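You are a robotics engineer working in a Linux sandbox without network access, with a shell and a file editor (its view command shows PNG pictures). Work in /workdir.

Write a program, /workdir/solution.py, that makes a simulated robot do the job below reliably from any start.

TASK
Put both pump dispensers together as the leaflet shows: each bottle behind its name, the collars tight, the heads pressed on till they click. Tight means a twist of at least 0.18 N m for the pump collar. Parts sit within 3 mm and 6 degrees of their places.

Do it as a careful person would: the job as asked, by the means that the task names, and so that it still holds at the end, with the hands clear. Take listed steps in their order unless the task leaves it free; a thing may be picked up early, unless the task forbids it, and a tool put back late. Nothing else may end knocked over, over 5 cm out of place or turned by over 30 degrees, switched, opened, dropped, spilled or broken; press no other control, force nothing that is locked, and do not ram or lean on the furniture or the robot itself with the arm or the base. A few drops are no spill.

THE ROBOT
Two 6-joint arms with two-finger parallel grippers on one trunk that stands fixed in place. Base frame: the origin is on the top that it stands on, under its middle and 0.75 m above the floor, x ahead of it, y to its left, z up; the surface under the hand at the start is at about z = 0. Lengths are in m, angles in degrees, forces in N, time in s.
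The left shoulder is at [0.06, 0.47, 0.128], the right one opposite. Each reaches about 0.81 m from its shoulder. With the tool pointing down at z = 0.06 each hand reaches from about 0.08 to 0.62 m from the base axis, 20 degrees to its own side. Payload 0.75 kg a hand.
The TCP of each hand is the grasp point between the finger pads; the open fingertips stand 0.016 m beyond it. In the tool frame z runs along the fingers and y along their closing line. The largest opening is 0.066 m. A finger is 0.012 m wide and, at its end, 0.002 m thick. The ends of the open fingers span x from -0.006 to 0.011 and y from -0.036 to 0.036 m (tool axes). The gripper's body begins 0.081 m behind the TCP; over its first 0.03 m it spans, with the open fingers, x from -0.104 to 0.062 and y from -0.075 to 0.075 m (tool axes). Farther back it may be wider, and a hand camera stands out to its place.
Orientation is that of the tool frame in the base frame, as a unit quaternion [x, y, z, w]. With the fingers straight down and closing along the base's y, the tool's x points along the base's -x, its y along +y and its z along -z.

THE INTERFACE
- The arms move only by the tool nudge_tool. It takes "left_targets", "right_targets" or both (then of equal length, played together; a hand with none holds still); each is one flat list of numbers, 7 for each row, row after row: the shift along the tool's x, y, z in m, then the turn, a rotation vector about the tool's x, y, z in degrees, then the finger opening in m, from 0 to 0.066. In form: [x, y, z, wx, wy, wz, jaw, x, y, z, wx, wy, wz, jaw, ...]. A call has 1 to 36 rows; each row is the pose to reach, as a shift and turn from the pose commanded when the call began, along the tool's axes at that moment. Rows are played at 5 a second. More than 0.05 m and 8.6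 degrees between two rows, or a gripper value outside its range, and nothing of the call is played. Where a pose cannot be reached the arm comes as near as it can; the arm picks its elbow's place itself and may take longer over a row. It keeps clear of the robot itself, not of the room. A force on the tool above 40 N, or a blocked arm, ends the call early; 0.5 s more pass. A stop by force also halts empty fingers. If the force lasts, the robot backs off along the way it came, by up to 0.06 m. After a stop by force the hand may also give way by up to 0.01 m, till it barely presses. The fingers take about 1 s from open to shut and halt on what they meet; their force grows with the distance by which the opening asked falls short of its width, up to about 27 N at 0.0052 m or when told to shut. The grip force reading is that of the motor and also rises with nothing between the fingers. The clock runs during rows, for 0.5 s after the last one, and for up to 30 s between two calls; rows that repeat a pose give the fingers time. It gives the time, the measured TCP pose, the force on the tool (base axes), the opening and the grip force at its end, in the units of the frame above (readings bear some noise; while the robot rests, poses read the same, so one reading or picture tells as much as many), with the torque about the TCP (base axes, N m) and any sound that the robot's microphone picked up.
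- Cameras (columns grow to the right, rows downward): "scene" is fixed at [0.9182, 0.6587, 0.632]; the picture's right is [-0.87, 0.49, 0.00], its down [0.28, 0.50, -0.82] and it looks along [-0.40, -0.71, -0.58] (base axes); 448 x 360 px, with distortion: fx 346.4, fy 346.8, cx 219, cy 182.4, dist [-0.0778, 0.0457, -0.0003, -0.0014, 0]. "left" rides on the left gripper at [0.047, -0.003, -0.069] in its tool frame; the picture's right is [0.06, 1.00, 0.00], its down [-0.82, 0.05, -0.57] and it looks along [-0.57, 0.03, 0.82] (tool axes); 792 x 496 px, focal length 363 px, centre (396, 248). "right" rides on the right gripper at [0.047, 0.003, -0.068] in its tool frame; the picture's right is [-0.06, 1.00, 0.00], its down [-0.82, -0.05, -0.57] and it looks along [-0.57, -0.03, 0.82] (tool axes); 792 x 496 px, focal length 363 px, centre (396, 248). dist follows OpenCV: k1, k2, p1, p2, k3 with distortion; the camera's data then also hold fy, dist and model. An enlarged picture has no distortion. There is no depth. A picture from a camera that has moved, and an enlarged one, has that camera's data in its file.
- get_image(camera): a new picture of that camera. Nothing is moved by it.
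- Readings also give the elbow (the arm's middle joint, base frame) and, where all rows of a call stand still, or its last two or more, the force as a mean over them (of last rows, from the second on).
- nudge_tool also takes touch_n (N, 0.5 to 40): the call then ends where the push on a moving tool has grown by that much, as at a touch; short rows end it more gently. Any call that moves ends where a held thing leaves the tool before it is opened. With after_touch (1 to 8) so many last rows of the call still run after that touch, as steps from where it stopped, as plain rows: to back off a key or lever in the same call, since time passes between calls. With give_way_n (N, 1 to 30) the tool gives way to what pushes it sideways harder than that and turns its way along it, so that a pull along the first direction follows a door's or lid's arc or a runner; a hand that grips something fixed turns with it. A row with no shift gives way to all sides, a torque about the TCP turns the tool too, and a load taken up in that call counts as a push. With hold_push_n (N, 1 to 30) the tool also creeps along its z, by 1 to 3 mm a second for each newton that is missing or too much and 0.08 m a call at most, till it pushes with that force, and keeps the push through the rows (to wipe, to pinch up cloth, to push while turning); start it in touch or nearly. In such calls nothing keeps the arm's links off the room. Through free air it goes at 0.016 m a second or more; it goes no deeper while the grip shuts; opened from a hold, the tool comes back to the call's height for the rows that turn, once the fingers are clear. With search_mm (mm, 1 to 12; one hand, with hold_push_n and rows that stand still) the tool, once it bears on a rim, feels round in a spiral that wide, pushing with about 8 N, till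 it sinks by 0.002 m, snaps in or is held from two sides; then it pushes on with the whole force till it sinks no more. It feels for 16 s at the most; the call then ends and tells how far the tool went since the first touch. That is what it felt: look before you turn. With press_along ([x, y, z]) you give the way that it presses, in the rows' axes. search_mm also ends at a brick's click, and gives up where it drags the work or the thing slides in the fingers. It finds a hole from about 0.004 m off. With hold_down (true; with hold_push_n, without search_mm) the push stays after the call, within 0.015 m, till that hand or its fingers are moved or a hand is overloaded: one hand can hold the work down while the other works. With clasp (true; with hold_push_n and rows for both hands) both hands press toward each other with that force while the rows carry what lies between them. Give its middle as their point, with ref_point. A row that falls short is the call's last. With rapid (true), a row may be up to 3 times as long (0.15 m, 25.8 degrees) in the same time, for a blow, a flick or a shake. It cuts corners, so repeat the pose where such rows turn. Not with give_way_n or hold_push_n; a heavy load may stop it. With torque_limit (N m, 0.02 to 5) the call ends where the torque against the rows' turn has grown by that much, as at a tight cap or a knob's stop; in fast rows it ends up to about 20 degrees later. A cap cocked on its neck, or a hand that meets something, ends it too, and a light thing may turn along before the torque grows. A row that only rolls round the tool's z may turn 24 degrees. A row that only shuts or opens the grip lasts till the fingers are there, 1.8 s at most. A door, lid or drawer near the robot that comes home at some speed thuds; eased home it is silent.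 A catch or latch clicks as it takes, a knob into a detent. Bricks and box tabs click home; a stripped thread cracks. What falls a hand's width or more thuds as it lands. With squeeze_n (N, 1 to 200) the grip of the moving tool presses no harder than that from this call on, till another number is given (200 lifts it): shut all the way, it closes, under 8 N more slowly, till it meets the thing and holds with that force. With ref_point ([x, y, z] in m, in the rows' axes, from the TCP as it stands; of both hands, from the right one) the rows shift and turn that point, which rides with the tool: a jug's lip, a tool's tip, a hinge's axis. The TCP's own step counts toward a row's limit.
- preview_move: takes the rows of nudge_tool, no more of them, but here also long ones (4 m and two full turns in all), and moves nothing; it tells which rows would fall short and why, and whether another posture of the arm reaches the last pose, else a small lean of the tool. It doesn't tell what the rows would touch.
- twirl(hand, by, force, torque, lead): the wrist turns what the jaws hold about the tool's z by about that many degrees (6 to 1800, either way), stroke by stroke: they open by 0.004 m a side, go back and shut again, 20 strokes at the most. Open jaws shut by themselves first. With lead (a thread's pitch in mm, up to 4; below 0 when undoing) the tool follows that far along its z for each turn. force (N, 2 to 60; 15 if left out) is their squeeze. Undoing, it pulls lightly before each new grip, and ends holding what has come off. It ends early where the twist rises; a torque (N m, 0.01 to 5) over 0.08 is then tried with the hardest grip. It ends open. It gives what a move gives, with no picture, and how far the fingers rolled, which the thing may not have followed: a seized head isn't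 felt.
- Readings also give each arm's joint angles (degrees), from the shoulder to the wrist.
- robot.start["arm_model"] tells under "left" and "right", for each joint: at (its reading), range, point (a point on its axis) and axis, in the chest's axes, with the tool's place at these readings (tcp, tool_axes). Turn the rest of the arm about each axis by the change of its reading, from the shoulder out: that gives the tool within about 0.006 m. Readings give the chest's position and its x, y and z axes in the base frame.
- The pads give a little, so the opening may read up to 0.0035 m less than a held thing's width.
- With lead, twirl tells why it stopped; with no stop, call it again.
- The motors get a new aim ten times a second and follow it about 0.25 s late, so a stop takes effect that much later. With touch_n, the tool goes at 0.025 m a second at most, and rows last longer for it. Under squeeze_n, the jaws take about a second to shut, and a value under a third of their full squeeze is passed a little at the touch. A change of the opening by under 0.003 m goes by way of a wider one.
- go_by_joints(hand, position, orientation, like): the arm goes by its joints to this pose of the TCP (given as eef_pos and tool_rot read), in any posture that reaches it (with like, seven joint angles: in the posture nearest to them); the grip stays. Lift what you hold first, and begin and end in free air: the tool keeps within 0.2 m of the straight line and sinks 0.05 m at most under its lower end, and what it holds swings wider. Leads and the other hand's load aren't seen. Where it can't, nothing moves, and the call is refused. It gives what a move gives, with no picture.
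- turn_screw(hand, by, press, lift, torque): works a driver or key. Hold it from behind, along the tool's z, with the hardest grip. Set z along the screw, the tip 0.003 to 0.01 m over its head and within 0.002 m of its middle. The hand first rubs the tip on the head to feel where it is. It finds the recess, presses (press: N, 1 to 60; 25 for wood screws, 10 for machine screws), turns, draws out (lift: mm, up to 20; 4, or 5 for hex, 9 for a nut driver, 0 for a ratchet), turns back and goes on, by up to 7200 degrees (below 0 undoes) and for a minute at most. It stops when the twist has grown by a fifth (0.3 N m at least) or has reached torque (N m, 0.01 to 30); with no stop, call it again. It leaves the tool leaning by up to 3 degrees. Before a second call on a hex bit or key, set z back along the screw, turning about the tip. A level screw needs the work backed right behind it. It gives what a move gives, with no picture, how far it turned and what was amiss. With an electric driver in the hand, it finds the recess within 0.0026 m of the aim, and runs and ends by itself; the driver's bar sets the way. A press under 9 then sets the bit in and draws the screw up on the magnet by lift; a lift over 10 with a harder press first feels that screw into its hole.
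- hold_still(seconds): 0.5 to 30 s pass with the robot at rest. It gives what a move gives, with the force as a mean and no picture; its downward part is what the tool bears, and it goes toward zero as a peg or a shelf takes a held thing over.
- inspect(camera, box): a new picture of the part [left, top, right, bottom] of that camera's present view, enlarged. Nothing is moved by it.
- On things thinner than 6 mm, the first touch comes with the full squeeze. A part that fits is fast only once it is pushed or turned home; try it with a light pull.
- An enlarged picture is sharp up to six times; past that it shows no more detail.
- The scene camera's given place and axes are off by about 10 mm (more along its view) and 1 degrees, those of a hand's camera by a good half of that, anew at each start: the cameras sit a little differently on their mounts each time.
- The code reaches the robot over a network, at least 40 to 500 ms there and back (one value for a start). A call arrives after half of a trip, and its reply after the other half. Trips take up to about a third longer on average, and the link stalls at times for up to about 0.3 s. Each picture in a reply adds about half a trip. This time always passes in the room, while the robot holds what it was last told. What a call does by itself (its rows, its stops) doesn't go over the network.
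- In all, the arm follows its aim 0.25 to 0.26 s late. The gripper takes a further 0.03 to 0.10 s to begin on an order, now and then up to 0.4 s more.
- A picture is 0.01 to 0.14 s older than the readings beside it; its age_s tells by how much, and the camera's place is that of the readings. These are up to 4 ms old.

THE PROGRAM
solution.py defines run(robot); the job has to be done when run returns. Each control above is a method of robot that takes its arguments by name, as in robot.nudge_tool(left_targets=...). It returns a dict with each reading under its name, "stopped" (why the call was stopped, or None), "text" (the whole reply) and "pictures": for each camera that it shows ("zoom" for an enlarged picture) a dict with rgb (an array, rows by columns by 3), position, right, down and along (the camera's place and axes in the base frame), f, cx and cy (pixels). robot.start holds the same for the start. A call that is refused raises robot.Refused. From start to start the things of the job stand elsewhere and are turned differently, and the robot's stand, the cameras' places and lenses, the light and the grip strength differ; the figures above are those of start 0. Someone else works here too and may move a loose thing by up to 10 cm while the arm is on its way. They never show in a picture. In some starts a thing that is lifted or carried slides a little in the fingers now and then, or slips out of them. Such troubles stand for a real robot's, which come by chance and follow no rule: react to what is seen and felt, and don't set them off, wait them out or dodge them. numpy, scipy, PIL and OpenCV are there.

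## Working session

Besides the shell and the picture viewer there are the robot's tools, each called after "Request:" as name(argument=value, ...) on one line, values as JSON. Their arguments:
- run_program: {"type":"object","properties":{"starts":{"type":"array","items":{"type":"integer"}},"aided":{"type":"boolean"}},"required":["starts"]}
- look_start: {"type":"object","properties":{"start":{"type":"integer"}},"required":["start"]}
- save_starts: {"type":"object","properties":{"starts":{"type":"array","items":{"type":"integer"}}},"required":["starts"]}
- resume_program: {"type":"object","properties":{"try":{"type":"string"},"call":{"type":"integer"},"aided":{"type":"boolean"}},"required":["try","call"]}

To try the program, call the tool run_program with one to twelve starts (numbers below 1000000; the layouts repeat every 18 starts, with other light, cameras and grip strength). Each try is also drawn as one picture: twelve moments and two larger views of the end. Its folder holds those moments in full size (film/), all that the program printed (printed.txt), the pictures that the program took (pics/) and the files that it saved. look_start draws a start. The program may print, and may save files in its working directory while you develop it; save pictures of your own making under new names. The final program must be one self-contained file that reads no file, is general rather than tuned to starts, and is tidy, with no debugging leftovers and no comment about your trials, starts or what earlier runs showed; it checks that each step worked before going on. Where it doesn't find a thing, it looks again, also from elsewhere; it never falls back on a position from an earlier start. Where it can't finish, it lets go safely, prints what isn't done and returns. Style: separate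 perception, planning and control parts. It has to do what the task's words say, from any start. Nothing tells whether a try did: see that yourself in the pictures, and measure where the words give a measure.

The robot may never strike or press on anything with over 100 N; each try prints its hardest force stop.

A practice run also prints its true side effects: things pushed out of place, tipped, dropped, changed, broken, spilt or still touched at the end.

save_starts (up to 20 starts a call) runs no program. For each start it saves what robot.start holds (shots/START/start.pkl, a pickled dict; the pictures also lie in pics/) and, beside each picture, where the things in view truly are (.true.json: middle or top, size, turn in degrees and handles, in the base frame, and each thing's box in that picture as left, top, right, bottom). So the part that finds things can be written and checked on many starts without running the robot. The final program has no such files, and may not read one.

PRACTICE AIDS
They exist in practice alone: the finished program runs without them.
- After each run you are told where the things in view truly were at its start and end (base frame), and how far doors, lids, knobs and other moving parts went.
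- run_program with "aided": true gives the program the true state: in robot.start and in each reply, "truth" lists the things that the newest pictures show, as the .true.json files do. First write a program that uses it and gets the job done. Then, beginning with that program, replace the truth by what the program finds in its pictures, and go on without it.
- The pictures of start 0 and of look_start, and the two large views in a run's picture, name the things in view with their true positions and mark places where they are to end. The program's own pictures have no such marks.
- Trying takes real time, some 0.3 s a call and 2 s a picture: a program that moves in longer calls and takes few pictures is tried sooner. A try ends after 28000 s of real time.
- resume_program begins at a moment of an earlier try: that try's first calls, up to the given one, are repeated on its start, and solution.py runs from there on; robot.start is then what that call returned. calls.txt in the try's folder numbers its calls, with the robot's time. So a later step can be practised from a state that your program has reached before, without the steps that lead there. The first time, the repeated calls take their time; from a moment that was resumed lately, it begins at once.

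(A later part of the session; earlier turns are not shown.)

```bash
cd /workdir; ls dev dev/src; wc -l dev/src/*.py; tail -60 runs/033_start4/log.txt
```

```text
dev:
ag.py
armerr.py
ba.py
ba_holder.pkl
ba_tray.pkl
base.py
bias.py
bl.py
bo.py
bo2.py
coil.py
dims.json
e1.py
e2.py
e3.py
ed.py
ev.py
fin.py
fingers.py
geo.py
hb.py
hd.py
hist.py
hz.py
kin.py
lagdata.py
lib.py
lw.py
mk.sh
mkres.py
mksnaps.py
mm.py
mock.py
mounts.pkl
pl.py
plot.py
r029.txt
reg.py
rep.py
rep2.py
replay.py
res.py
res74.py
seq.py
sk.py
sl.py
sl2.py
snap.py
sp.py
sp2.py
src
src_017
src_020
src_021
src_022
src_027
src_028
src_029
stats.py
t.py
t1.py
t2.py
top.py
tp.py
tslide.py
util.py
v.py
wrap.py
x1.py
x10.py
x2.py
x3.py
x4.py
x5.py
x6.py
x7.py
x8.py
x9.py
x_a.py
x_base.py
y_base.py
z_lie.py
z_short.py
z_spy.py
z_tip.py

dev/src:
a_geometry.py
b_solids.py
c_things.py
d_vision.py
e_kinematics.py
f_perception.py
g_planning.py
h_arm.py
i_skills.py
j_job.py
   132 dev/src/a_geometry.py
   219 dev/src/b_solids.py
   190 dev/src/c_things.py
   191 dev/src/d_vision.py
    71 dev/src/e_kinematics.py
   352 dev/src/f_perception.py
   235 dev/src/g_planning.py
   149 dev/src/h_arm.py
   415 dev/src/i_skills.py
   144 dev/src/j_job.py
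  2098 total
  29    36 locate see_tray tray (418.2 320.3 5.6 y-2.0 l3.7) sc 0.66 n 903 - 1.0s
  31    39 locate see_tray tray (418.1 338.1 9.2 y-1.8 l0.2) sc 0.67 n 750 - 
  33    42 locate see_tray tray (417.3 337.5 8.0 y-2.1 l0.0) sc 0.71 n 692 - 
  35    45 locate see_tray tray (417.5 337.3 7.0 y-2.2 l0.2) sc 0.65 n 649 - 
  37    49 search_holder (541.4 36.9 -0.0 y-2.7 l0.0)TRUE(532 38 z0..38 y-2 l0) 1.8s
  39    53 search_holder (541.3 36.9 -0.0 y-2.7 l0.0)TRUE(532 38 z0..38 y-2 l0) 2.0s
  41    58 plan_slide left [29.1 45.8 29. ] tilt 50 w 7 share 1.0 from (541.3 36.9 0.0 y-2.7 l0.0) to (445.0 -5.0 0.0 y0.0 l0.0) 1.1s
  43    63 locate see_holder holder (522.8 37.3 0.3 y-3.6 l0.1) sc 0.76 n 441 TRUE(532 38 z0..38 y-2 l0) 
  44    65 settle grip_holder 0  [ 0.55  0.07 -0.53 -0.07 -0.1   0.07]
  47    72    push [-4.47 -2.24  0.  ] miss [11.58  7.77 -1.23 -0.02 -0.34  2.05] lag6 -0.14 F [14.7 -1.9 -0.1] T [ 0.08 -0.03 -0.1 ] gap 6.7
  51    76 drag [10.91  7.69 -0.89 -0.15 -0.25  1.68] 
  55    81 locate see_holder holder (432.2 -11.1 1.7 y-1.9 l0.2) sc 0.83 n 429 TRUE(442 -11 z0..38 y-1 l0) 
  59    89 locate see_holder holder (451.5 -12.0 -0.1 y-1.1 l0.2) sc 0.84 n 485 TRUE(442 -11 z0..38 y-1 l0) 
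  59    89 locate name_contrast holder (451.4 -12.1 -0.0 y-1.1 l0.2) sc 0.84 n 365 TRUE(442 -11 z0..38 y-1 l0) 
  59    89 name_contrast (180, array([ 0.54, -0.06, -0.48], dtype=float32)) 
  63    96 locate see_holder holder (433.3 -10.1 3.1 y-1.7 l0.1) sc 0.79 n 486 TRUE(442 -11 z0..38 y-1 l0) 
  63    96 locate name_contrast holder (433.2 -10.1 3.2 y-1.7 l0.1) sc 0.80 n 365 TRUE(442 -11 z0..38 y-1 l0) 
  63    96 name_contrast (180, array([-0.15,  0.21, -0.06], dtype=float32)) 
  66   100 locate name_contrast holder (458.5 -15.8 26.4 y-1.8 l1.7) sc 0.64 n 342 TRUE(442 -11 z0..38 y-1 l0) 
  66   100 name_contrast (0, array([-12.89,   6.  ,   6.89], dtype=float32)) 
  66   100 assign (0, np.False_) 
  68   103 locate see_part bottle [448.9 -333.1 z7.0 y1.4 l0.4] sc 0.63 n 285 TRUE(439 -333 z8..112 y2 l0) 
  68   103 plan_grip right bottle tilt 22 swerve -0 
  70   106 locate see_part bottle [449.3 -333.2 z8.1 y1.1 l0.2] sc 0.66 n 195 TRUE(439 -333 z8..112 y2 l0) 
  72   108 locate see_part bottle [449.6 -333.3 z8.1 y1.4 l0.2] sc 0.71 n 295 TRUE(439 -333 z8..112 y2 l0) 
  72   108 settle reach_for 0  [ 0.9   0.37 -0.45  0.01  0.05 -0.02]
  78   120 DROPPED right 0 195 90
  78   120 TROUBLE dropped
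  83   127 locate search_part bottle [332.4 -201.6 z5.7 y83.2 l0.3] sc 0.30 n 165 TRUE(502 -134 z-2..60 y2 l95) 2.2s
  86   156 locate see_part bottle [512.3 -133.8 z33.4 y-37.1 l95.5] sc 0.87 n 186 TRUE(502 -134 z-2..60 y2 l95) 
  88   158 locate see_part bottle [512.3 -133.8 z33.0 y-37.2 l95.5] sc 0.87 n 186 TRUE(502 -134 z-2..60 y2 l95) 
  88   158 plan_fallen_grip right tilt 47 hindrance 241 [ 26.84  75.5   11.42  40.67 120.14 -14.04] 1.7s
  88   158 TROUBLE the right arm does not reach that far
  93   166 locate see_part bottle [512.9 -133.8 z32.8 y-37.6 l95.3] sc 0.86 n 187 TRUE(502 -134 z-2..60 y2 l95) 
  93   166 plan_fallen_grip right tilt 47 hindrance 241 [ 26.9   75.4   11.42  40.26 119.97 -14.24] 1.5s
  93   166 TROUBLE the right arm does not reach that far
  98   175 locate see_part bottle [512.9 -133.6 z32.6 y-37.5 l95.3] sc 0.86 n 187 TRUE(502 -134 z-2..60 y2 l95) 
  98   175 plan_fallen_grip right tilt 47 hindrance 241 [ 26.92  75.41  11.42  40.25 119.95 -14.31] 1.3s
  98   175 TROUBLE the right arm does not reach that far
 103   184 locate see_part bottle [512.9 -133.5 z32.4 y-37.4 l95.3] sc 0.86 n 187 TRUE(502 -134 z-2..60 y2 l95) 
 103   184 plan_fallen_grip right tilt 47 hindrance 241 [ 26.92  75.44  11.42  40.32 119.98 -14.31] 1.5s
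 103   184 TROUBLE the right arm does not reach that far
 108   192 locate see_part bottle [513.0 -133.8 z32.4 y-37.4 l95.3] sc 0.86 n 187 TRUE(502 -134 z-2..60 y2 l95) 
 108   192 plan_fallen_grip right tilt 47 hindrance 241 [ 26.88  75.44  11.42  40.34 119.98 -14.31] 1.9s
 108   192 TROUBLE the right arm does not reach that far
 111   199 plan_slide left [29.1 45.8 29. ] tilt 26 w 7 share 1.0 from (432.2 -11.1 0.0 y-1.9 l0.0) to (509.6 30.1 0.0 y0.0 l0.0) 2.6s
 113   207 locate see_holder holder (433.7 -10.5 0.5 y-1.8 l0.2) sc 0.82 n 376 TRUE(442 -11 z0..38 y-1 l0) 
 114   209 settle grip_holder 0  [ 0.87  0.99 -1.42  0.19  0.14  0.23]
 117   215    push [4.37 2.43 0.  ] miss [-0.63  1.26  1.    0.19  0.13  0.3 ] lag6 0.05 F [-6.4 -5.6  0.1] T [-0.07  0.21 -0.21] gap 7.6
 117   215 drag [-0.63  1.26  1.    0.19  0.13  0.3 ] 
 121   220 locate see_holder holder (511.2 31.3 0.3 y-2.3 l0.2) sc 0.81 n 371 TRUE(519 31 z0..38 y-1 l0) 
 125   228 locate see_holder holder (528.4 29.7 -0.4 y-1.5 l0.2) sc 0.88 n 483 TRUE(519 31 z0..38 y-1 l0) 
 125   228 locate name_contrast holder (528.4 29.7 -0.4 y-1.6 l0.2) sc 0.89 n 363 TRUE(519 31 z0..38 y-1 l0) 
 125   228 name_contrast (180, array([ 0.04, -0.19,  0.15], dtype=float32)) 
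 129   236 locate see_holder holder (511.1 31.3 1.3 y-2.2 l0.1) sc 0.84 n 485 TRUE(519 31 z0..38 y-1 l0) 
 129   236 locate name_contrast holder (511.0 31.4 1.4 y-2.2 l0.0) sc 0.84 n 365 TRUE(519 31 z0..38 y-1 l0) 
 129   236 name_contrast (180, array([-0.83,  0.28,  0.56], dtype=float32)) 
 131   240 straighten_heads DONE 
 132   240 return_holder END ['fitting the right bottle', 'fitting the right seal', 'fitting the right barrel', 'fitting the right ball', 'fitting the right spring', 'fitting the right piston', 'fitting the right collar', 'fitting the right head', 'tightening the right collar', 'setting the right head straight', 'fitting the left bottle', 'fitting the left seal', 'fitting the left barrel', 'fitting the left ball', 'fitting the left spring', 'fitting the left piston', 'fitting the left collar', 'fitting the left head', 'tightening the left collar', 'setting the left head straight'] 5.1s
 132   240 cpu 58.251636136
```

```bash
cd /workdir/dev; cat src/e_kinematics.py src/g_planning.py
```

```text
# --------------------------------------------------------------------------
# Kinematics
# --------------------------------------------------------------------------

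ELBOW = np.array([59.55, 0.0, 300.0])
FOREARM, HAND = 300.0, 199.8
JOINT_LOW = np.array([-170, -95, 24, -150, -100, -168])
JOINT_HIGH = np.array([170, 68, 170, 150, 122, 168])
JAW_OPEN = 66.0
PINCH = np.array([3.0, 0.0, 13.0])


def tool_axes(heading, tilt):
    """Fingers down, then tipped by `tilt` toward `heading`, closing level and across it."""
    return about_z(heading) @ about_y(180 - tilt)


class Kinematics:
    """One arm's geometry. `errors` holds the offsets of its six joints, a step of its tool and a rise of its base."""

    def __init__(self, side, errors=np.zeros(13)):
        self.side, self.errors = side, errors
        self.shoulder = np.array([60.0, 470.0 * SIDES[side], 128.0 + errors[12]])
        self.flange = Pose().stepped(errors[6:12])

    def chain(self, joints):
        """The tool's pose, and a point on each joint's axis with that axis."""
        q = joints + self.errors[:6]
        upper = about_z(q[0]) @ about_y(q[1])
        fore = upper @ about_y(q[2]) @ about_z(q[3])
        hand = fore @ about_y(q[4]) @ about_z(q[5])
        elbow = self.shoulder + upper @ ELBOW
        wrist = elbow + FOREARM * fore[:, 2]
        return (Pose(wrist + HAND * hand[:, 2], hand) @ self.flange,
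                np.array([self.shoulder, self.shoulder, elbow, wrist, wrist, wrist]),
                np.array([UP, upper[:, 1], upper[:, 1], fore[:, 2], fore[:, 1], hand[:, 2]]))

    def pose(self, joints):
        return self.chain(joints)[0]

    def jacobian(self, joints, point=(0, 0, 0)):
        """How a point of the tool shifts, and the tool turns, for a degree of each joint."""
        tool, points, axes = self.chain(joints)
        return np.vstack([np.radians(np.cross(axes, tool @ point - points)).T, axes.T])

    def joints(self, pose):
        pose = pose @ self.flange.inverse()
        wrist = pose.p - HAND * pose.R[:, 2] - self.shoulder
        span, upper, bend = np.linalg.norm(wrist), np.linalg.norm(ELBOW), np.arctan2(ELBOW[0], ELBOW[2])
        lift = np.arccos(np.clip((span ** 2 + upper ** 2 - FOREARM ** 2) / (2 * upper * span), -1, 1))
        fold = np.arccos(np.clip((span ** 2 - upper ** 2 - FOREARM ** 2) / (2 * upper * FOREARM), -1, 1))
        arm = np.degrees([np.arctan2(wrist[1], wrist[0]), np.arccos(wrist[2] / span) - lift - bend, fold + bend])
        rest = (about_z(arm[0]) @ about_y(arm[1] + arm[2])).T @ pose.R
        hand = np.arctan2([rest[1, 2], np.hypot(*rest[:2, 2]), rest[2, 1]], [rest[0, 2], rest[2, 2], -rest[2, 0]])
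        return np.concatenate([arm, np.degrees(hand)]) - self.errors[:6]

    def margin(self, pose):
        """Degrees left before a joint's limit or a straight wrist; below zero if out of reach."""
        q = self.joints(pose)
        return min((q - JOINT_LOW).min(), (JOINT_HIGH - q).min(), q[4] - 10)

    def eased(self, pose):
        """The pose, tipped outward as far as it takes to keep the elbow bent."""
        across = about_z(self.heading_to(pose.p))[:, 1]
        poses = [Pose(pose.p, turn(-across * angle) @ pose.R) for angle in range(0, 41, 2)]
        return next((pose for pose in poses if self.joints(pose)[2] > 40), poses[-1])

    def heading_to(self, point):
        return bearing(np.asarray(point) - self.shoulder)


# --------------------------------------------------------------------------
# Planning: grips that can be reached and leave room for the hand
# --------------------------------------------------------------------------

WORK_PLACE = Pose((445, -5, 0))
TABLE_SIDE, SWING_HEIGHT = 560, 245


def box_corners(low, high):
    return np.array(list(itertools.product(*zip(low, high))), float)


HAND_BODY = [box_corners((-104, -35, -130), (30, 35, -81)), box_corners((-35, -70, -111), (25, 70, -69)),
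             box_corners((25, -22, -111), (64, 22, -62))]
BODY_FACES = [ConvexHull(corners).equations for corners in HAND_BODY]
FINGER_FACES = ConvexHull(finger_corners(0, 1)).equations


def pinching(point, axes):
    """The tool's pose with the middle of its fingertips at a point."""
    return Pose(point - axes @ PINCH, axes)


def room_for_hand(tool, gap, bulk):
    """About how far the hand stays from these points, and its body from the trays."""
    local = tool.inverse() @ bulk
    beside = np.column_stack([local[:, 0], np.abs(local[:, 1]) - gap / 2, local[:, 2]])
    gaps = [(points @ faces[:, :3].T + faces[:, 3]).max(1).min()
            for points, faces in [(beside, FINGER_FACES)] + [(local, faces) for faces in BODY_FACES]]
    return min(*gaps, (tool @ np.vstack(HAND_BODY))[:, 2].min() - TRAY_TOP)


def room_for_arm(model, tool):
    """About how far the arm and the hand stay from the table's sides, and from the strip where the leaflet stands."""
    elbow, wrist = model.chain(model.joints(tool))[1][2:4]
    links = np.vstack([along(model.shoulder + UP * 35, elbow + UP * 35, 8), elbow, along(elbow, wrist, 8)])
    rooms = []
    for points, radius in ((links, 30), (tool @ np.vstack(HAND_BODY), 0)):
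        x, y, z = points.T
        to_strip = np.max([z - 265, 0.95 * (x - 345) + 0.32 * z, np.abs(y + 35) - 295], axis=0)
        rooms.append(np.minimum(to_strip, TABLE_SIDE - np.abs(y)).min() - radius)
    return min(rooms)


def shortfall(value, wanted):
    return max(0.0, wanted - value)


def hindrance(model, tools, gap, bulk):
    """What speaks against these poses of the tool: joints near their limits, and little room."""
    room = min(min(room_for_hand(tool, gap, bulk), room_for_arm(model, tool)) for tool in tools)
    margin = min(map(model.margin, tools))
    return shortfall(margin, 25) + 9 * shortfall(margin, 5) + 4 * shortfall(room, 12)


def clear_of(bulk, tool, hanging=0.0):
    """The pose, raised till the hand and what hangs from it pass over all that stands near."""
    top = bulk[level_length(bulk - tool.p) < 65, 2].max(initial=TRAY_TOP)
    tool = tool.raised(shortfall(tool.p[2], top + 33 + hanging))
    while room_for_hand(tool, JAW_OPEN, bulk) < 20:
        tool = tool.raised(10)
    return tool


def plan_route(model, start, goal, bulk, hanging):
    """Poses that lead up, across and down to a goal, no higher than the things on the way ask for."""
    step = goal.step_from(start)
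    count = 2 + int(max(level_length(step) / 32, np.linalg.norm(step[3:]) / 25))
    poses = [clear_of(bulk, start.stepped(step * share * (1, 1, 0, 1, 1, 1)).raised(min(step[2], 0) * share), hanging)
             for share in np.linspace(0, 1, count)]
    heights = [pose.p[2] for pose in poses] + [goal.p[2]]
    ramps = [max(height - 35 * max(abs(i - k) - 1, 0) for k, height in enumerate(heights)) for i in range(count)]
    return [model.eased(pose.raised(height - pose.p[2])) for pose, height in zip(poses, ramps)] + [goal]


def plan_look(model, mount, point, swerve, distance, bulk):
    """A tool pose whose camera shows a point from above, turned by about `swerve` from the arm's own heading."""
    sight, options = mount.p + about_y(-23) @ UP * distance, []
    for change, tilt in itertools.product(range(-45, 46, 15), range(-10, 36, 5)):
        axes = tool_axes(model.heading_to(point) + swerve + change, tilt)
        tool = clear_of(bulk, Pose(point - axes @ sight, axes))
        options.append((abs(change) / 5 + tilt / 3 + 2 * shortfall(model.margin(tool), 20)
                        + 4 * shortfall(room_for_arm(model, tool), 35), tool))
    return min(options, key=lambda option: option[0])[1]


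def plan_fit(model, kind, held, seat):
    """The best turn on its seat for a part that is held so, and what speaks against it."""
    def askew(angle):
        return abs(wrap(bearing((seat.turned(angle) @ held.inverse()).R[:, 1]) - 90 - model.heading_to(seat.p)))

    angle = min(np.arange(0, 360, kind.period or 10), key=lambda angle: askew(angle) + kind.period / 2 * (angle > 0))
    above = seat.turned(angle).raised(max(45, 120 - kind.seat) if kind is not BOTTLE else 60) @ held.inverse()
    return angle, askew(angle) / 8 + 2 * shortfall(model.margin(above), 15)


def plan_grip(model, kind, pose, seat, bulk, gap):
    """The tool's axes for taking a standing part."""
    point, options = pose @ (UP * kind.grip), []
    for tilt, swerve in itertools.product((16, 22, 28, 34, 40), range(-90, 91, 15)):
        tool = pinching(point, tool_axes(model.heading_to(point) + swerve, tilt))
        if min(model.margin(tool), model.margin(tool.raised(60))) > 0:
            cost = (abs(tilt - 22) / 2 + abs(swerve) / 7 + 0.5 * shortfall(model.joints(tool)[2], 62)
                    + 4 * shortfall(min(room_for_hand(tool, gap, bulk), room_for_arm(model, tool)), 12)
                    + plan_fit(model, kind, tool.inverse() @ pose, seat)[1])
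            options.append((cost, tool.R))
    if not options:
        raise Trouble(f"the {kind.name} is out of reach")
    return min(options, key=lambda option: option[0])[1]


def plan_standing(model, held, place, bulk):
    """What speaks against standing a part that is held so on a place, and its best pose there."""
    options = []
    for angle in range(0, 360, 15):
        tool = place.turned(angle) @ held.inverse()
        cost = hindrance(model, [tool, at_swing_height(tool)], JAW_OPEN, bulk)
        options.append((cost + np.abs(model.joints(tool)[[3, 5]]).sum() / 30, place.turned(angle)))
    return min(options, key=lambda option: option[0])


def plan_fallen_grip(model, kind, pose, place, bulk, gap):
    """The tool's axes for taking a part that leans or lies, so that it can be stood on a place."""
    options = []
    for tilt in range(-90, 91, 12):
        held = pinching(UP * kind.grip, tool_axes(0, tilt)).inverse()
        standing = plan_standing(model, held, place, bulk)[0] + abs(tilt - 18) / 6
        for spin in range(0, 360, 10):
            tool = pose @ Pose(R=about_z(spin)) @ held.inverse()
            slant = (180 - tool.lean) / 6 + shortfall(tool.lean, 140) + 100 * abs(tool.R[2, 1])
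            options.append((standing + slant + hindrance(model, [tool, tool.raised(40)], gap, bulk), tool.R))
    return min(options, key=lambda option: option[0])[1]


def at_swing_height(tool):
    return tool.raised(SWING_HEIGHT - tool.p[2])


def plan_swing(model, start, goal):
    """Poses that lead from high over a start to high over a goal, turning the hand the way that its joints allow."""
    first, last = (model.eased(at_swing_height(tool)) for tool in (start, goal))
    postures, poses = np.linspace(model.joints(first), model.joints(last), 9), []
    for place, joints in zip(np.linspace(first.p, last.p, 9), postures):
        pose = model.eased(Pose(place, model.pose(joints).R))
        wrist_y = (pose @ (-UP * HAND))[1]
        poses.append(pose.shifted((0, np.clip(wrist_y, 45 - TABLE_SIDE, TABLE_SIDE - 45) - wrist_y, 0)))
    return poses


def plan_twist(model, tool, point, bulk, gap, most):
    """The tool's turns about the vertical through a point, clockwise and step by step, as far as there is room."""
    def possible(angle):
        pose = tool.swung(UP * angle, point)
        return model.margin(pose) > 14 and min(room_for_hand(pose, gap, bulk), room_for_arm(model, pose)) > 8

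    before, after = (list(itertools.takewhile(possible, range(2 * way, most * way, 4 * way))) for way in (1, -1))
    return before[::-1] + after


def plan_stroke(model, point, bulk, gap):
    """The tool's axes, step by step, for a long turn of the collar."""
    for tilt in (20, 26, 32):
        axes = tool_axes(model.heading_to(point), tilt)
        angles = plan_twist(model, pinching(point, axes), point, bulk, gap, 70)
        if len(angles) > 15:
            return [about_z(angle) @ axes for angle in angles]
    raise Trouble("there is no room to turn the collar")


def plan_regrip(model, place, bulk, gap, lean):
    """The tool's axes for taking hold of a fitted part from behind the spout, with room to lean it back."""
    options = []
    for tilt, swerve in itertools.product(range(18, 63, 4), range(-45, 46, 15)):
        grip = pinching(place.p, tool_axes(place.yaw + swerve, tilt))
        tools = [grip, grip.raised(25), grip.swung(-lean * place.R[:, 1], place.p)]
        askew = abs(wrap(place.yaw + swerve - model.heading_to(place.p)))
        options.append((tilt / 2 + abs(swerve * lean) / 80 + askew / 7 + hindrance(model, tools, gap, bulk), grip.R))
    return min(options, key=lambda option: option[0])[1]


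@dataclass
class Handle:
    """A grip by which the holder can be slid."""
    tool: Pose          # in the holder's frame
    width: float
    retreat: np.ndarray
    cost: float

    @property
    def gap(self):
        return min(self.width + 22, JAW_OPEN)


def holder_handles(assembly):
    """Across both middle walls or on a single wall where pockets are empty, else on the bottles' bodies."""
    filled = [assembly.pockets[side].p[1] for side, kinds in assembly.fitted.items() if kinds]
    low, wall = POCKET_TOP - 9, (POCKET_IN + POCKET_OUT) / 2
    if not filled:
        for tilt in range(20, 56, 5):
            yield Handle(pinching(UP * low, tool_axes(0, tilt)), 2 * (POCKET_Y - POCKET_IN), UP * 40, 0)
    for y, heading in itertools.product((-POCKET_Y, POCKET_Y), (-90, 0, 90)):
        if y in filled:
            for tilt in (55, 62, 70):
                yield Handle(pinching(np.array([0, y, POCKET_TOP + 26]), tool_axes(heading, tilt)), 50,
                             about_z(heading) @ (-60, 0, 25), 20)
        else:
            for way, tilt in itertools.product((-1, 1), range(20, 57, 6)):
                point = about_z(heading) @ (0, way * wall, low) + (0, y, 0)
                yield Handle(pinching(point, tool_axes(heading, tilt)), POCKET_OUT - POCKET_IN, UP * 40, 40)


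def plan_slide(models, assembly, holder, goal, bulk):
    """The side, the handle and the share of the way by which the holder is best brought toward a goal."""
    step, options, own = goal.step_from(holder), [], assembly.bulk()
    tall = np.vstack([own[own[:, 2] > 100], -UP * 100])
    for (side, model), handle in itertools.product(models.items(), holder_handles(assembly)):
        def tools(share):
            return [holder.stepped(step * share) @ handle.tool.shifted(way) for way in (0, handle.retreat)]

        def possible(share):
            return all(model.margin(tool) > 3 and np.abs(model.joints(tool)[[3, 5]]).max() < 125
                       and room_for_hand(tool, handle.gap, bulk) > 3 for tool in tools(share))

        if room_for_hand(handle.tool, handle.gap, tall) > 5:
            shares = list(itertools.takewhile(possible, np.linspace(0, 1, 11)))
            if len(shares) > 1:
                lever = abs(np.cross(unit(step[:3]), holder.R @ (handle.tool @ PINCH))[2])
                room = min(room_for_arm(model, tool) for share in shares for tool in tools(share))
                options.append((handle.cost + 0.5 * lever - 200 * shares[-1] + 10 * shortfall(room, 5)
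                                + shortfall(model.margin(holder @ handle.tool), 25), side, handle, shares[-1]))
    if not options:
        raise Trouble("the holder cannot be gripped where it stands")
    return min(options, key=lambda option: option[0])[1:]
```

```bash
cd /workdir/dev; cat src/h_arm.py src/j_job.py
```

```text
# --------------------------------------------------------------------------
# Control: moving a soft arm with friction in its joints
# --------------------------------------------------------------------------

ROW_SHIFT, ROW_TURN, ROWS_PER_CALL = 48.0, 8.3, 36
JOINT_STIFFNESS = np.radians([43, 265, 227, 78, 37, 10.4])


class Arm:
    """One arm: where it is, where it has been told to be, and the rows that move it."""

    def __init__(self, robot, side):
        self.robot, self.side = robot, side
        self.nominal, self.model = Kinematics(side), Kinematics(side)
        self.aim = None
        self.jaw = JAW_OPEN
        self.bias = np.zeros(6)
        self.heard = ""
        self.read(robot.start)

    @property
    def pose(self):
        return self.model.pose(self.joints)

    def read(self, reply):
        mirror = -SIDES[self.side]
        joints = np.delete(reply[f"{self.side}_joint angles"], 2) * [mirror, 1, 1, mirror, 1, mirror]
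        told = Pose(1000 * np.asarray(reply[f"{self.side}_eef_pos"]),
                    Rotation.from_quat(reply[f"{self.side}_tool_rot"]).as_matrix())
        trust = 1 / np.repeat([0.1, 0.05], 3)
        slopes = self.nominal.jacobian(joints) * trust[:, None]
        self.joints = joints + np.linalg.solve(slopes.T @ slopes + np.eye(6) / 0.03 ** 2,
                                               slopes.T @ (trust * told.step_from(self.nominal.pose(joints))))
        self.gap = 1000 * reply[f"{self.side}_finger_gap"]
        self.heard += " ".join(line for line in reply.get("text", "").splitlines() if line.startswith("heard"))

    def lag(self, joints, ways=0):
        """How far each joint stays off its command: its sag under gravity, and friction against the way it moves."""
        tool, points, axes = self.nominal.chain(joints)
        load = sum(mass * np.cross(place - points, -UP) * (np.arange(6) < carriers)[:, None]
                   for mass, place, carriers in ((1.45, points[2], 2), (0.4, points[3], 3), (0.22, tool.p, 6)))
        sag = (load * axes).sum(1) * 0.00981 / JOINT_STIFFNESS
        return self.bias + sag - ways * (np.array([0.28, 0.4, 0.3, 0.09, 0.08, 0.22]) + 0.27 * np.abs(sag))

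    def take_command(self):
        """Gives the arm a known command, from which all later rows are reckoned."""
        self.bias = np.zeros(6)
        self.aim = np.clip(self.joints - self.lag(self.joints), JOINT_LOW - 5, JOINT_HIGH)
        command = self.nominal.pose(self.aim)
        self.read(self.robot.go_by_joints(hand=self.side, position=(command.p / 1000).tolist(),
                                          orientation=Rotation.from_matrix(command.R).as_quat().tolist()))

    def rows_between(self, start, end):
        step = self.nominal.pose(end).step_from(self.nominal.pose(start))
        if np.linalg.norm(step[:3]) < ROW_SHIFT and np.linalg.norm(step[3:]) < ROW_TURN:
            return [end]
        return self.rows_between(start, (start + end) / 2) + self.rows_between((start + end) / 2, end)

    def play(self, aims, rest=0, **options):
        """Plays joint commands, each in as many rows as it needs, and then `rest` rows that stand still."""
        track = [self.aim]
        for aim in np.clip(aims, JOINT_LOW - 5, JOINT_HIGH + 1.5):
            track += self.rows_between(track[-1], aim)
        track = track[1:] + track[-1:] * rest
        while track:
            back, rows = self.nominal.pose(self.aim).inverse(), []
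            for aim in track[:ROWS_PER_CALL]:
                step = back @ self.nominal.pose(aim)
                if np.linalg.norm(rotvec_of(step.R)) > 170:
                    break
                rows.append([*step.p / 1000, *rotvec_of(step.R), np.clip(self.jaw / 1000, 0, 0.066)])
            reply = self.robot.nudge_tool(**{f"{self.side}_targets": np.ravel(rows).tolist()}, **options)
            self.read(reply)
            self.aim, track = track[len(rows) - 1], track[len(rows):]
            if "commanded pose is now" in reply["text"]:
                self.take_command()
            if reply["stopped"]:
                raise Stopped(f"a move was stopped ({reply['stopped']})")

    def strain(self, joints, force):
        """How far the joints must be commanded beyond their places for the fingertips to press with a force."""
        return np.degrees(np.dot(force, self.model.jacobian(joints, PINCH)[:3])) / 1000 / JOINT_STIFFNESS

    def aims_through(self, poses, speed, force):
        """Joint commands that draw the tool along straight lines through the poses, at `speed` mm a row."""
        path, start = [self.joints], self.pose
        for pose in poses:
            step = pose.step_from(start)
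            count = max(np.linalg.norm(step[:3]) / speed, np.linalg.norm(step[3:]) / 7)
            path += [self.model.joints(start.stepped(step * share)) for share in np.linspace(0, 1, int(count) + 2)[1:]]
            start = pose
        aims, ways = [], np.zeros(6)
        for before, joints in zip(path, path[1:]):
            ways = np.clip(ways + (joints - before) / 0.08, -1, 1)
            aims.append(joints - self.lag(joints, ways) + self.strain(joints, force))
        return aims

    def go(self, *poses, speed=38.0, jaw=None, rest=1, force=(0, 0, 0), **options):
        if self.model.margin(poses[-1]) < -8:
            raise Trouble(f"the {self.side} arm does not reach that far")
        self.jaw = self.jaw if jaw is None else jaw
        self.play(self.aims_through(poses, speed, force), rest, **options)

    def set_jaw(self, jaw, **options):
        """Opens or shuts the fingers, with the arm slack where it stands."""
        self.jaw = jaw
        self.play([self.joints - self.lag(self.joints)], rest=2 if jaw else 5, **options)

    def miss(self, goal, point=PINCH):
        """The shift of a point of the tool, and the turn, that are left to the goal."""
        return (goal @ Pose(point)).step_from(self.pose @ Pose(point))

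    def drag(self, goal):
        """Takes the tool to a goal against the friction of what it holds."""
        self.go(goal, speed=10, force=5 * unit(self.miss(goal)[:3] * (1, 1, 0)))
        for _ in range(4):
            miss = self.miss(goal)
            if np.hypot(*miss[:2]) < 5 and abs(miss[5]) < 2.5:
                return
            aim = self.aim + np.clip(self.model.joints(goal) - self.joints, -1.5, 1.5)
            self.play(np.linspace(self.aim, aim, 3)[1:], rest=1)

    def settle(self, goal, point=PINCH, across=0.7, rise=1.2, angle=1.2, tries=12):
        """Brings a point of the tool exactly to its goal, moving as few joints as the tolerances allow."""
        trust = 1 / np.array([0.55 * across, 0.55 * across, rise, angle, angle, angle])
        urge = np.zeros(6)
        for attempt in range(tries + 1):
            miss = self.miss(goal, point)
            worst = max(level_length(miss) / across, abs(miss[2]) / rise, np.linalg.norm(miss[3:]) / (1.3 * angle))
            there = worst < 1 + 0.1 * max(attempt - 5, 0)
            if there or attempt == tries:
                return there
            slopes = self.model.jacobian(self.joints, point) * trust[:, None]
            for used in ([3], [4], [1], [3, 4], [1, 4], [1, 3], [3, 4, 5], [1, 3, 4, 5], [0, 3, 4, 5], [0, 1, 3, 4, 5],
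                         [1, 2, 3, 4, 5], [0, 1, 2, 3, 4, 5]):
                change = np.zeros(6)
                change[used] = np.linalg.lstsq(slopes[:, used], miss * trust, rcond=None)[0]
                if np.linalg.norm(miss * trust - slopes @ change) < 0.95:
                    break
            change /= max(1, np.abs(change).max() / 5)
            before, ways = self.joints, np.sign(change) * (np.abs(change) > 0.04)
            urge *= urge * ways > 0
            self.play([before + change - self.lag(before + change, ways) + urge], rest=1)
            moved = self.joints - before
            self.bias += 0.3 * (np.abs(moved) > 0.15) * (self.joints - self.aim - self.lag(self.joints, np.sign(moved)))
            stuck = moved * ways < 0.4 * np.abs(change)
            urge = np.where(stuck, np.clip(urge + 0.1 * ways + 0.3 * change, -0.8, 0.8), 0)


# --------------------------------------------------------------------------
# The job
# --------------------------------------------------------------------------

TRIES = 6


class Job:
    def __init__(self, robot):
        self.robot, self.assembly = robot, Assembly()
        self.hands = {side: Hand(robot, side, self.assembly) for side in SIDES}
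        self.holder = None          # where the holder is
        self.home = None            # where it stood before it was first slid
        self.place = WORK_PLACE     # where it is wanted

    def free_hands(self):
        return [hand for hand in self.hands.values() if not hand.bench.load]

    def note_holder(self, pose):
        self.holder = pose.standing(0)
        for hand in self.hands.values():
            hand.bench.holder = self.holder

    def find_holder(self):
        for hand in self.free_hands():
            pose = hand.find_holder()
            hand.park()
            if pose:
                return self.note_holder(pose)
        raise Trouble("the holder is not to be seen")

    def bring_holder(self):
        """Slides the holder to where it is wanted, in as many stages as the arms' reach asks for."""
        for attempt in range(TRIES):
            way = self.place.step_from(self.holder)
            if level_length(way) < 15 + attempt and abs(way[5]) < 12 + attempt / 2:
                return
            bulk = np.vstack([hand.bench.bulk(HOLDER) for hand in self.hands.values()])
            side, handle, share = plan_slide({hand.side: hand.arm.model for hand in self.free_hands()},
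                                             self.assembly, self.holder, self.place, bulk)
            hand = self.hands[side]
            try:
                hand.grip_holder(handle)
                self.home = self.home or hand.bench.holder.standing(0)
                hand.slide(handle, self.holder.stepped(way * share))
                self.note_holder(hand.bench.holder)
                hand.park()
            except Trouble:
                hand.release()
                hand.park()
                self.find_holder()
        raise Trouble("the holder does not slide to its place")

    def size_up_holder(self):
        for hand in self.hands.values():
            self.insist(hand, hand.size_up_holder)

    def read_names(self):
        """Gives each hand the pocket whose name plate has the colour of its bottle; else the leaflet's order holds."""
        right, left = (self.hands[side].bench for side in ("right", "left"))
        if right.bottle_tints and left.bottle_tints:
            wanted = unit(np.mean(right.bottle_tints, 0) - np.mean(left.bottle_tints, 0))
            far_side = name_contrast(scene_view(self.robot, self.holder.p, 150), self.holder)
            facing, contrast = max((far_side, right.names, left.names), key=lambda seen: abs(seen[1] @ wanted))
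            if abs(contrast @ wanted) > 0.08:
                self.assembly.assign(facing, contrast @ wanted < 0)

    def sort_out(self, hand, trouble, afresh):
        if afresh or not hand.carries():
            hand.let_go()
        hand.park()
        if isinstance(trouble, HolderMoved):
            self.find_holder()
            self.bring_holder()

    def insist(self, hand, step, *arguments):
        """Takes a step, and after any trouble sorts things out and takes it again."""
        trouble = None
        for attempt in range(TRIES):
            try:
                if trouble:
                    self.sort_out(hand, trouble, afresh=attempt == TRIES // 2)
                step(*arguments)
                return hand.park()
            except Trouble as newest:
                trouble = newest
        raise trouble

    def assemble(self):
        for hand in self.hands.values():
            hand.wake()
        for hand in self.hands.values():
            hand.learn_mount()
            hand.survey_tray()
        self.find_holder()
        self.bring_holder()
        self.size_up_holder()
        self.read_names()
        for kind, hand in itertools.product(KINDS, self.hands.values()):
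            self.insist(hand, hand.add, kind)
        self.straighten_heads()

    def clear_hands(self):
        for hand in self.hands.values():
            if hand.bench.tray and (hand.bench.load or abs(hand.arm.pose.p[1]) < 250 or hand.arm.pose.p[2] < 170):
                hand.let_go()
                hand.park()

    def return_holder(self):
        """Slides the holder back to where it stood, stopping a little short so that the heads stay in reach."""
        if self.home:
            way = WORK_PLACE.step_from(self.home)
            self.place = self.home.shifted(unit(way[:3]) * min(level_length(way), 15)).turned(np.clip(way[5], -10, 10))
            self.bring_holder()
            self.size_up_holder()
            self.straighten_heads()

    def straighten_heads(self):
        """Goes from head to head, till both are found straight in the same round."""
        hands = [hand for hand in self.hands.values() if HEAD in hand.fitted]
        for _ in range(2 * TRIES):
            for hand in hands:
                self.insist(hand, hand.straighten)
            if all(hand.straight for hand in hands):
                return

    def undone(self):
        steps = []
        for side, hand in self.hands.items():
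            steps += [f"fitting the {side} {kind.name}" for kind in KINDS if kind not in hand.fitted]
            steps += [f"tightening the {side} collar"] * (not hand.tight)
            steps += [f"setting the {side} head straight"] * (not hand.straight)
        return steps


def run(robot):
    job = Job(robot)
    for stage in (job.assemble, job.clear_hands, job.return_holder, job.clear_hands):
        try:
            stage()
        except (Trouble, robot.Refused) as trouble:
            print(f"Gave up: {trouble}.")
    if job.undone():
        print(f"Not done: {', '.join(job.undone())}.")
```

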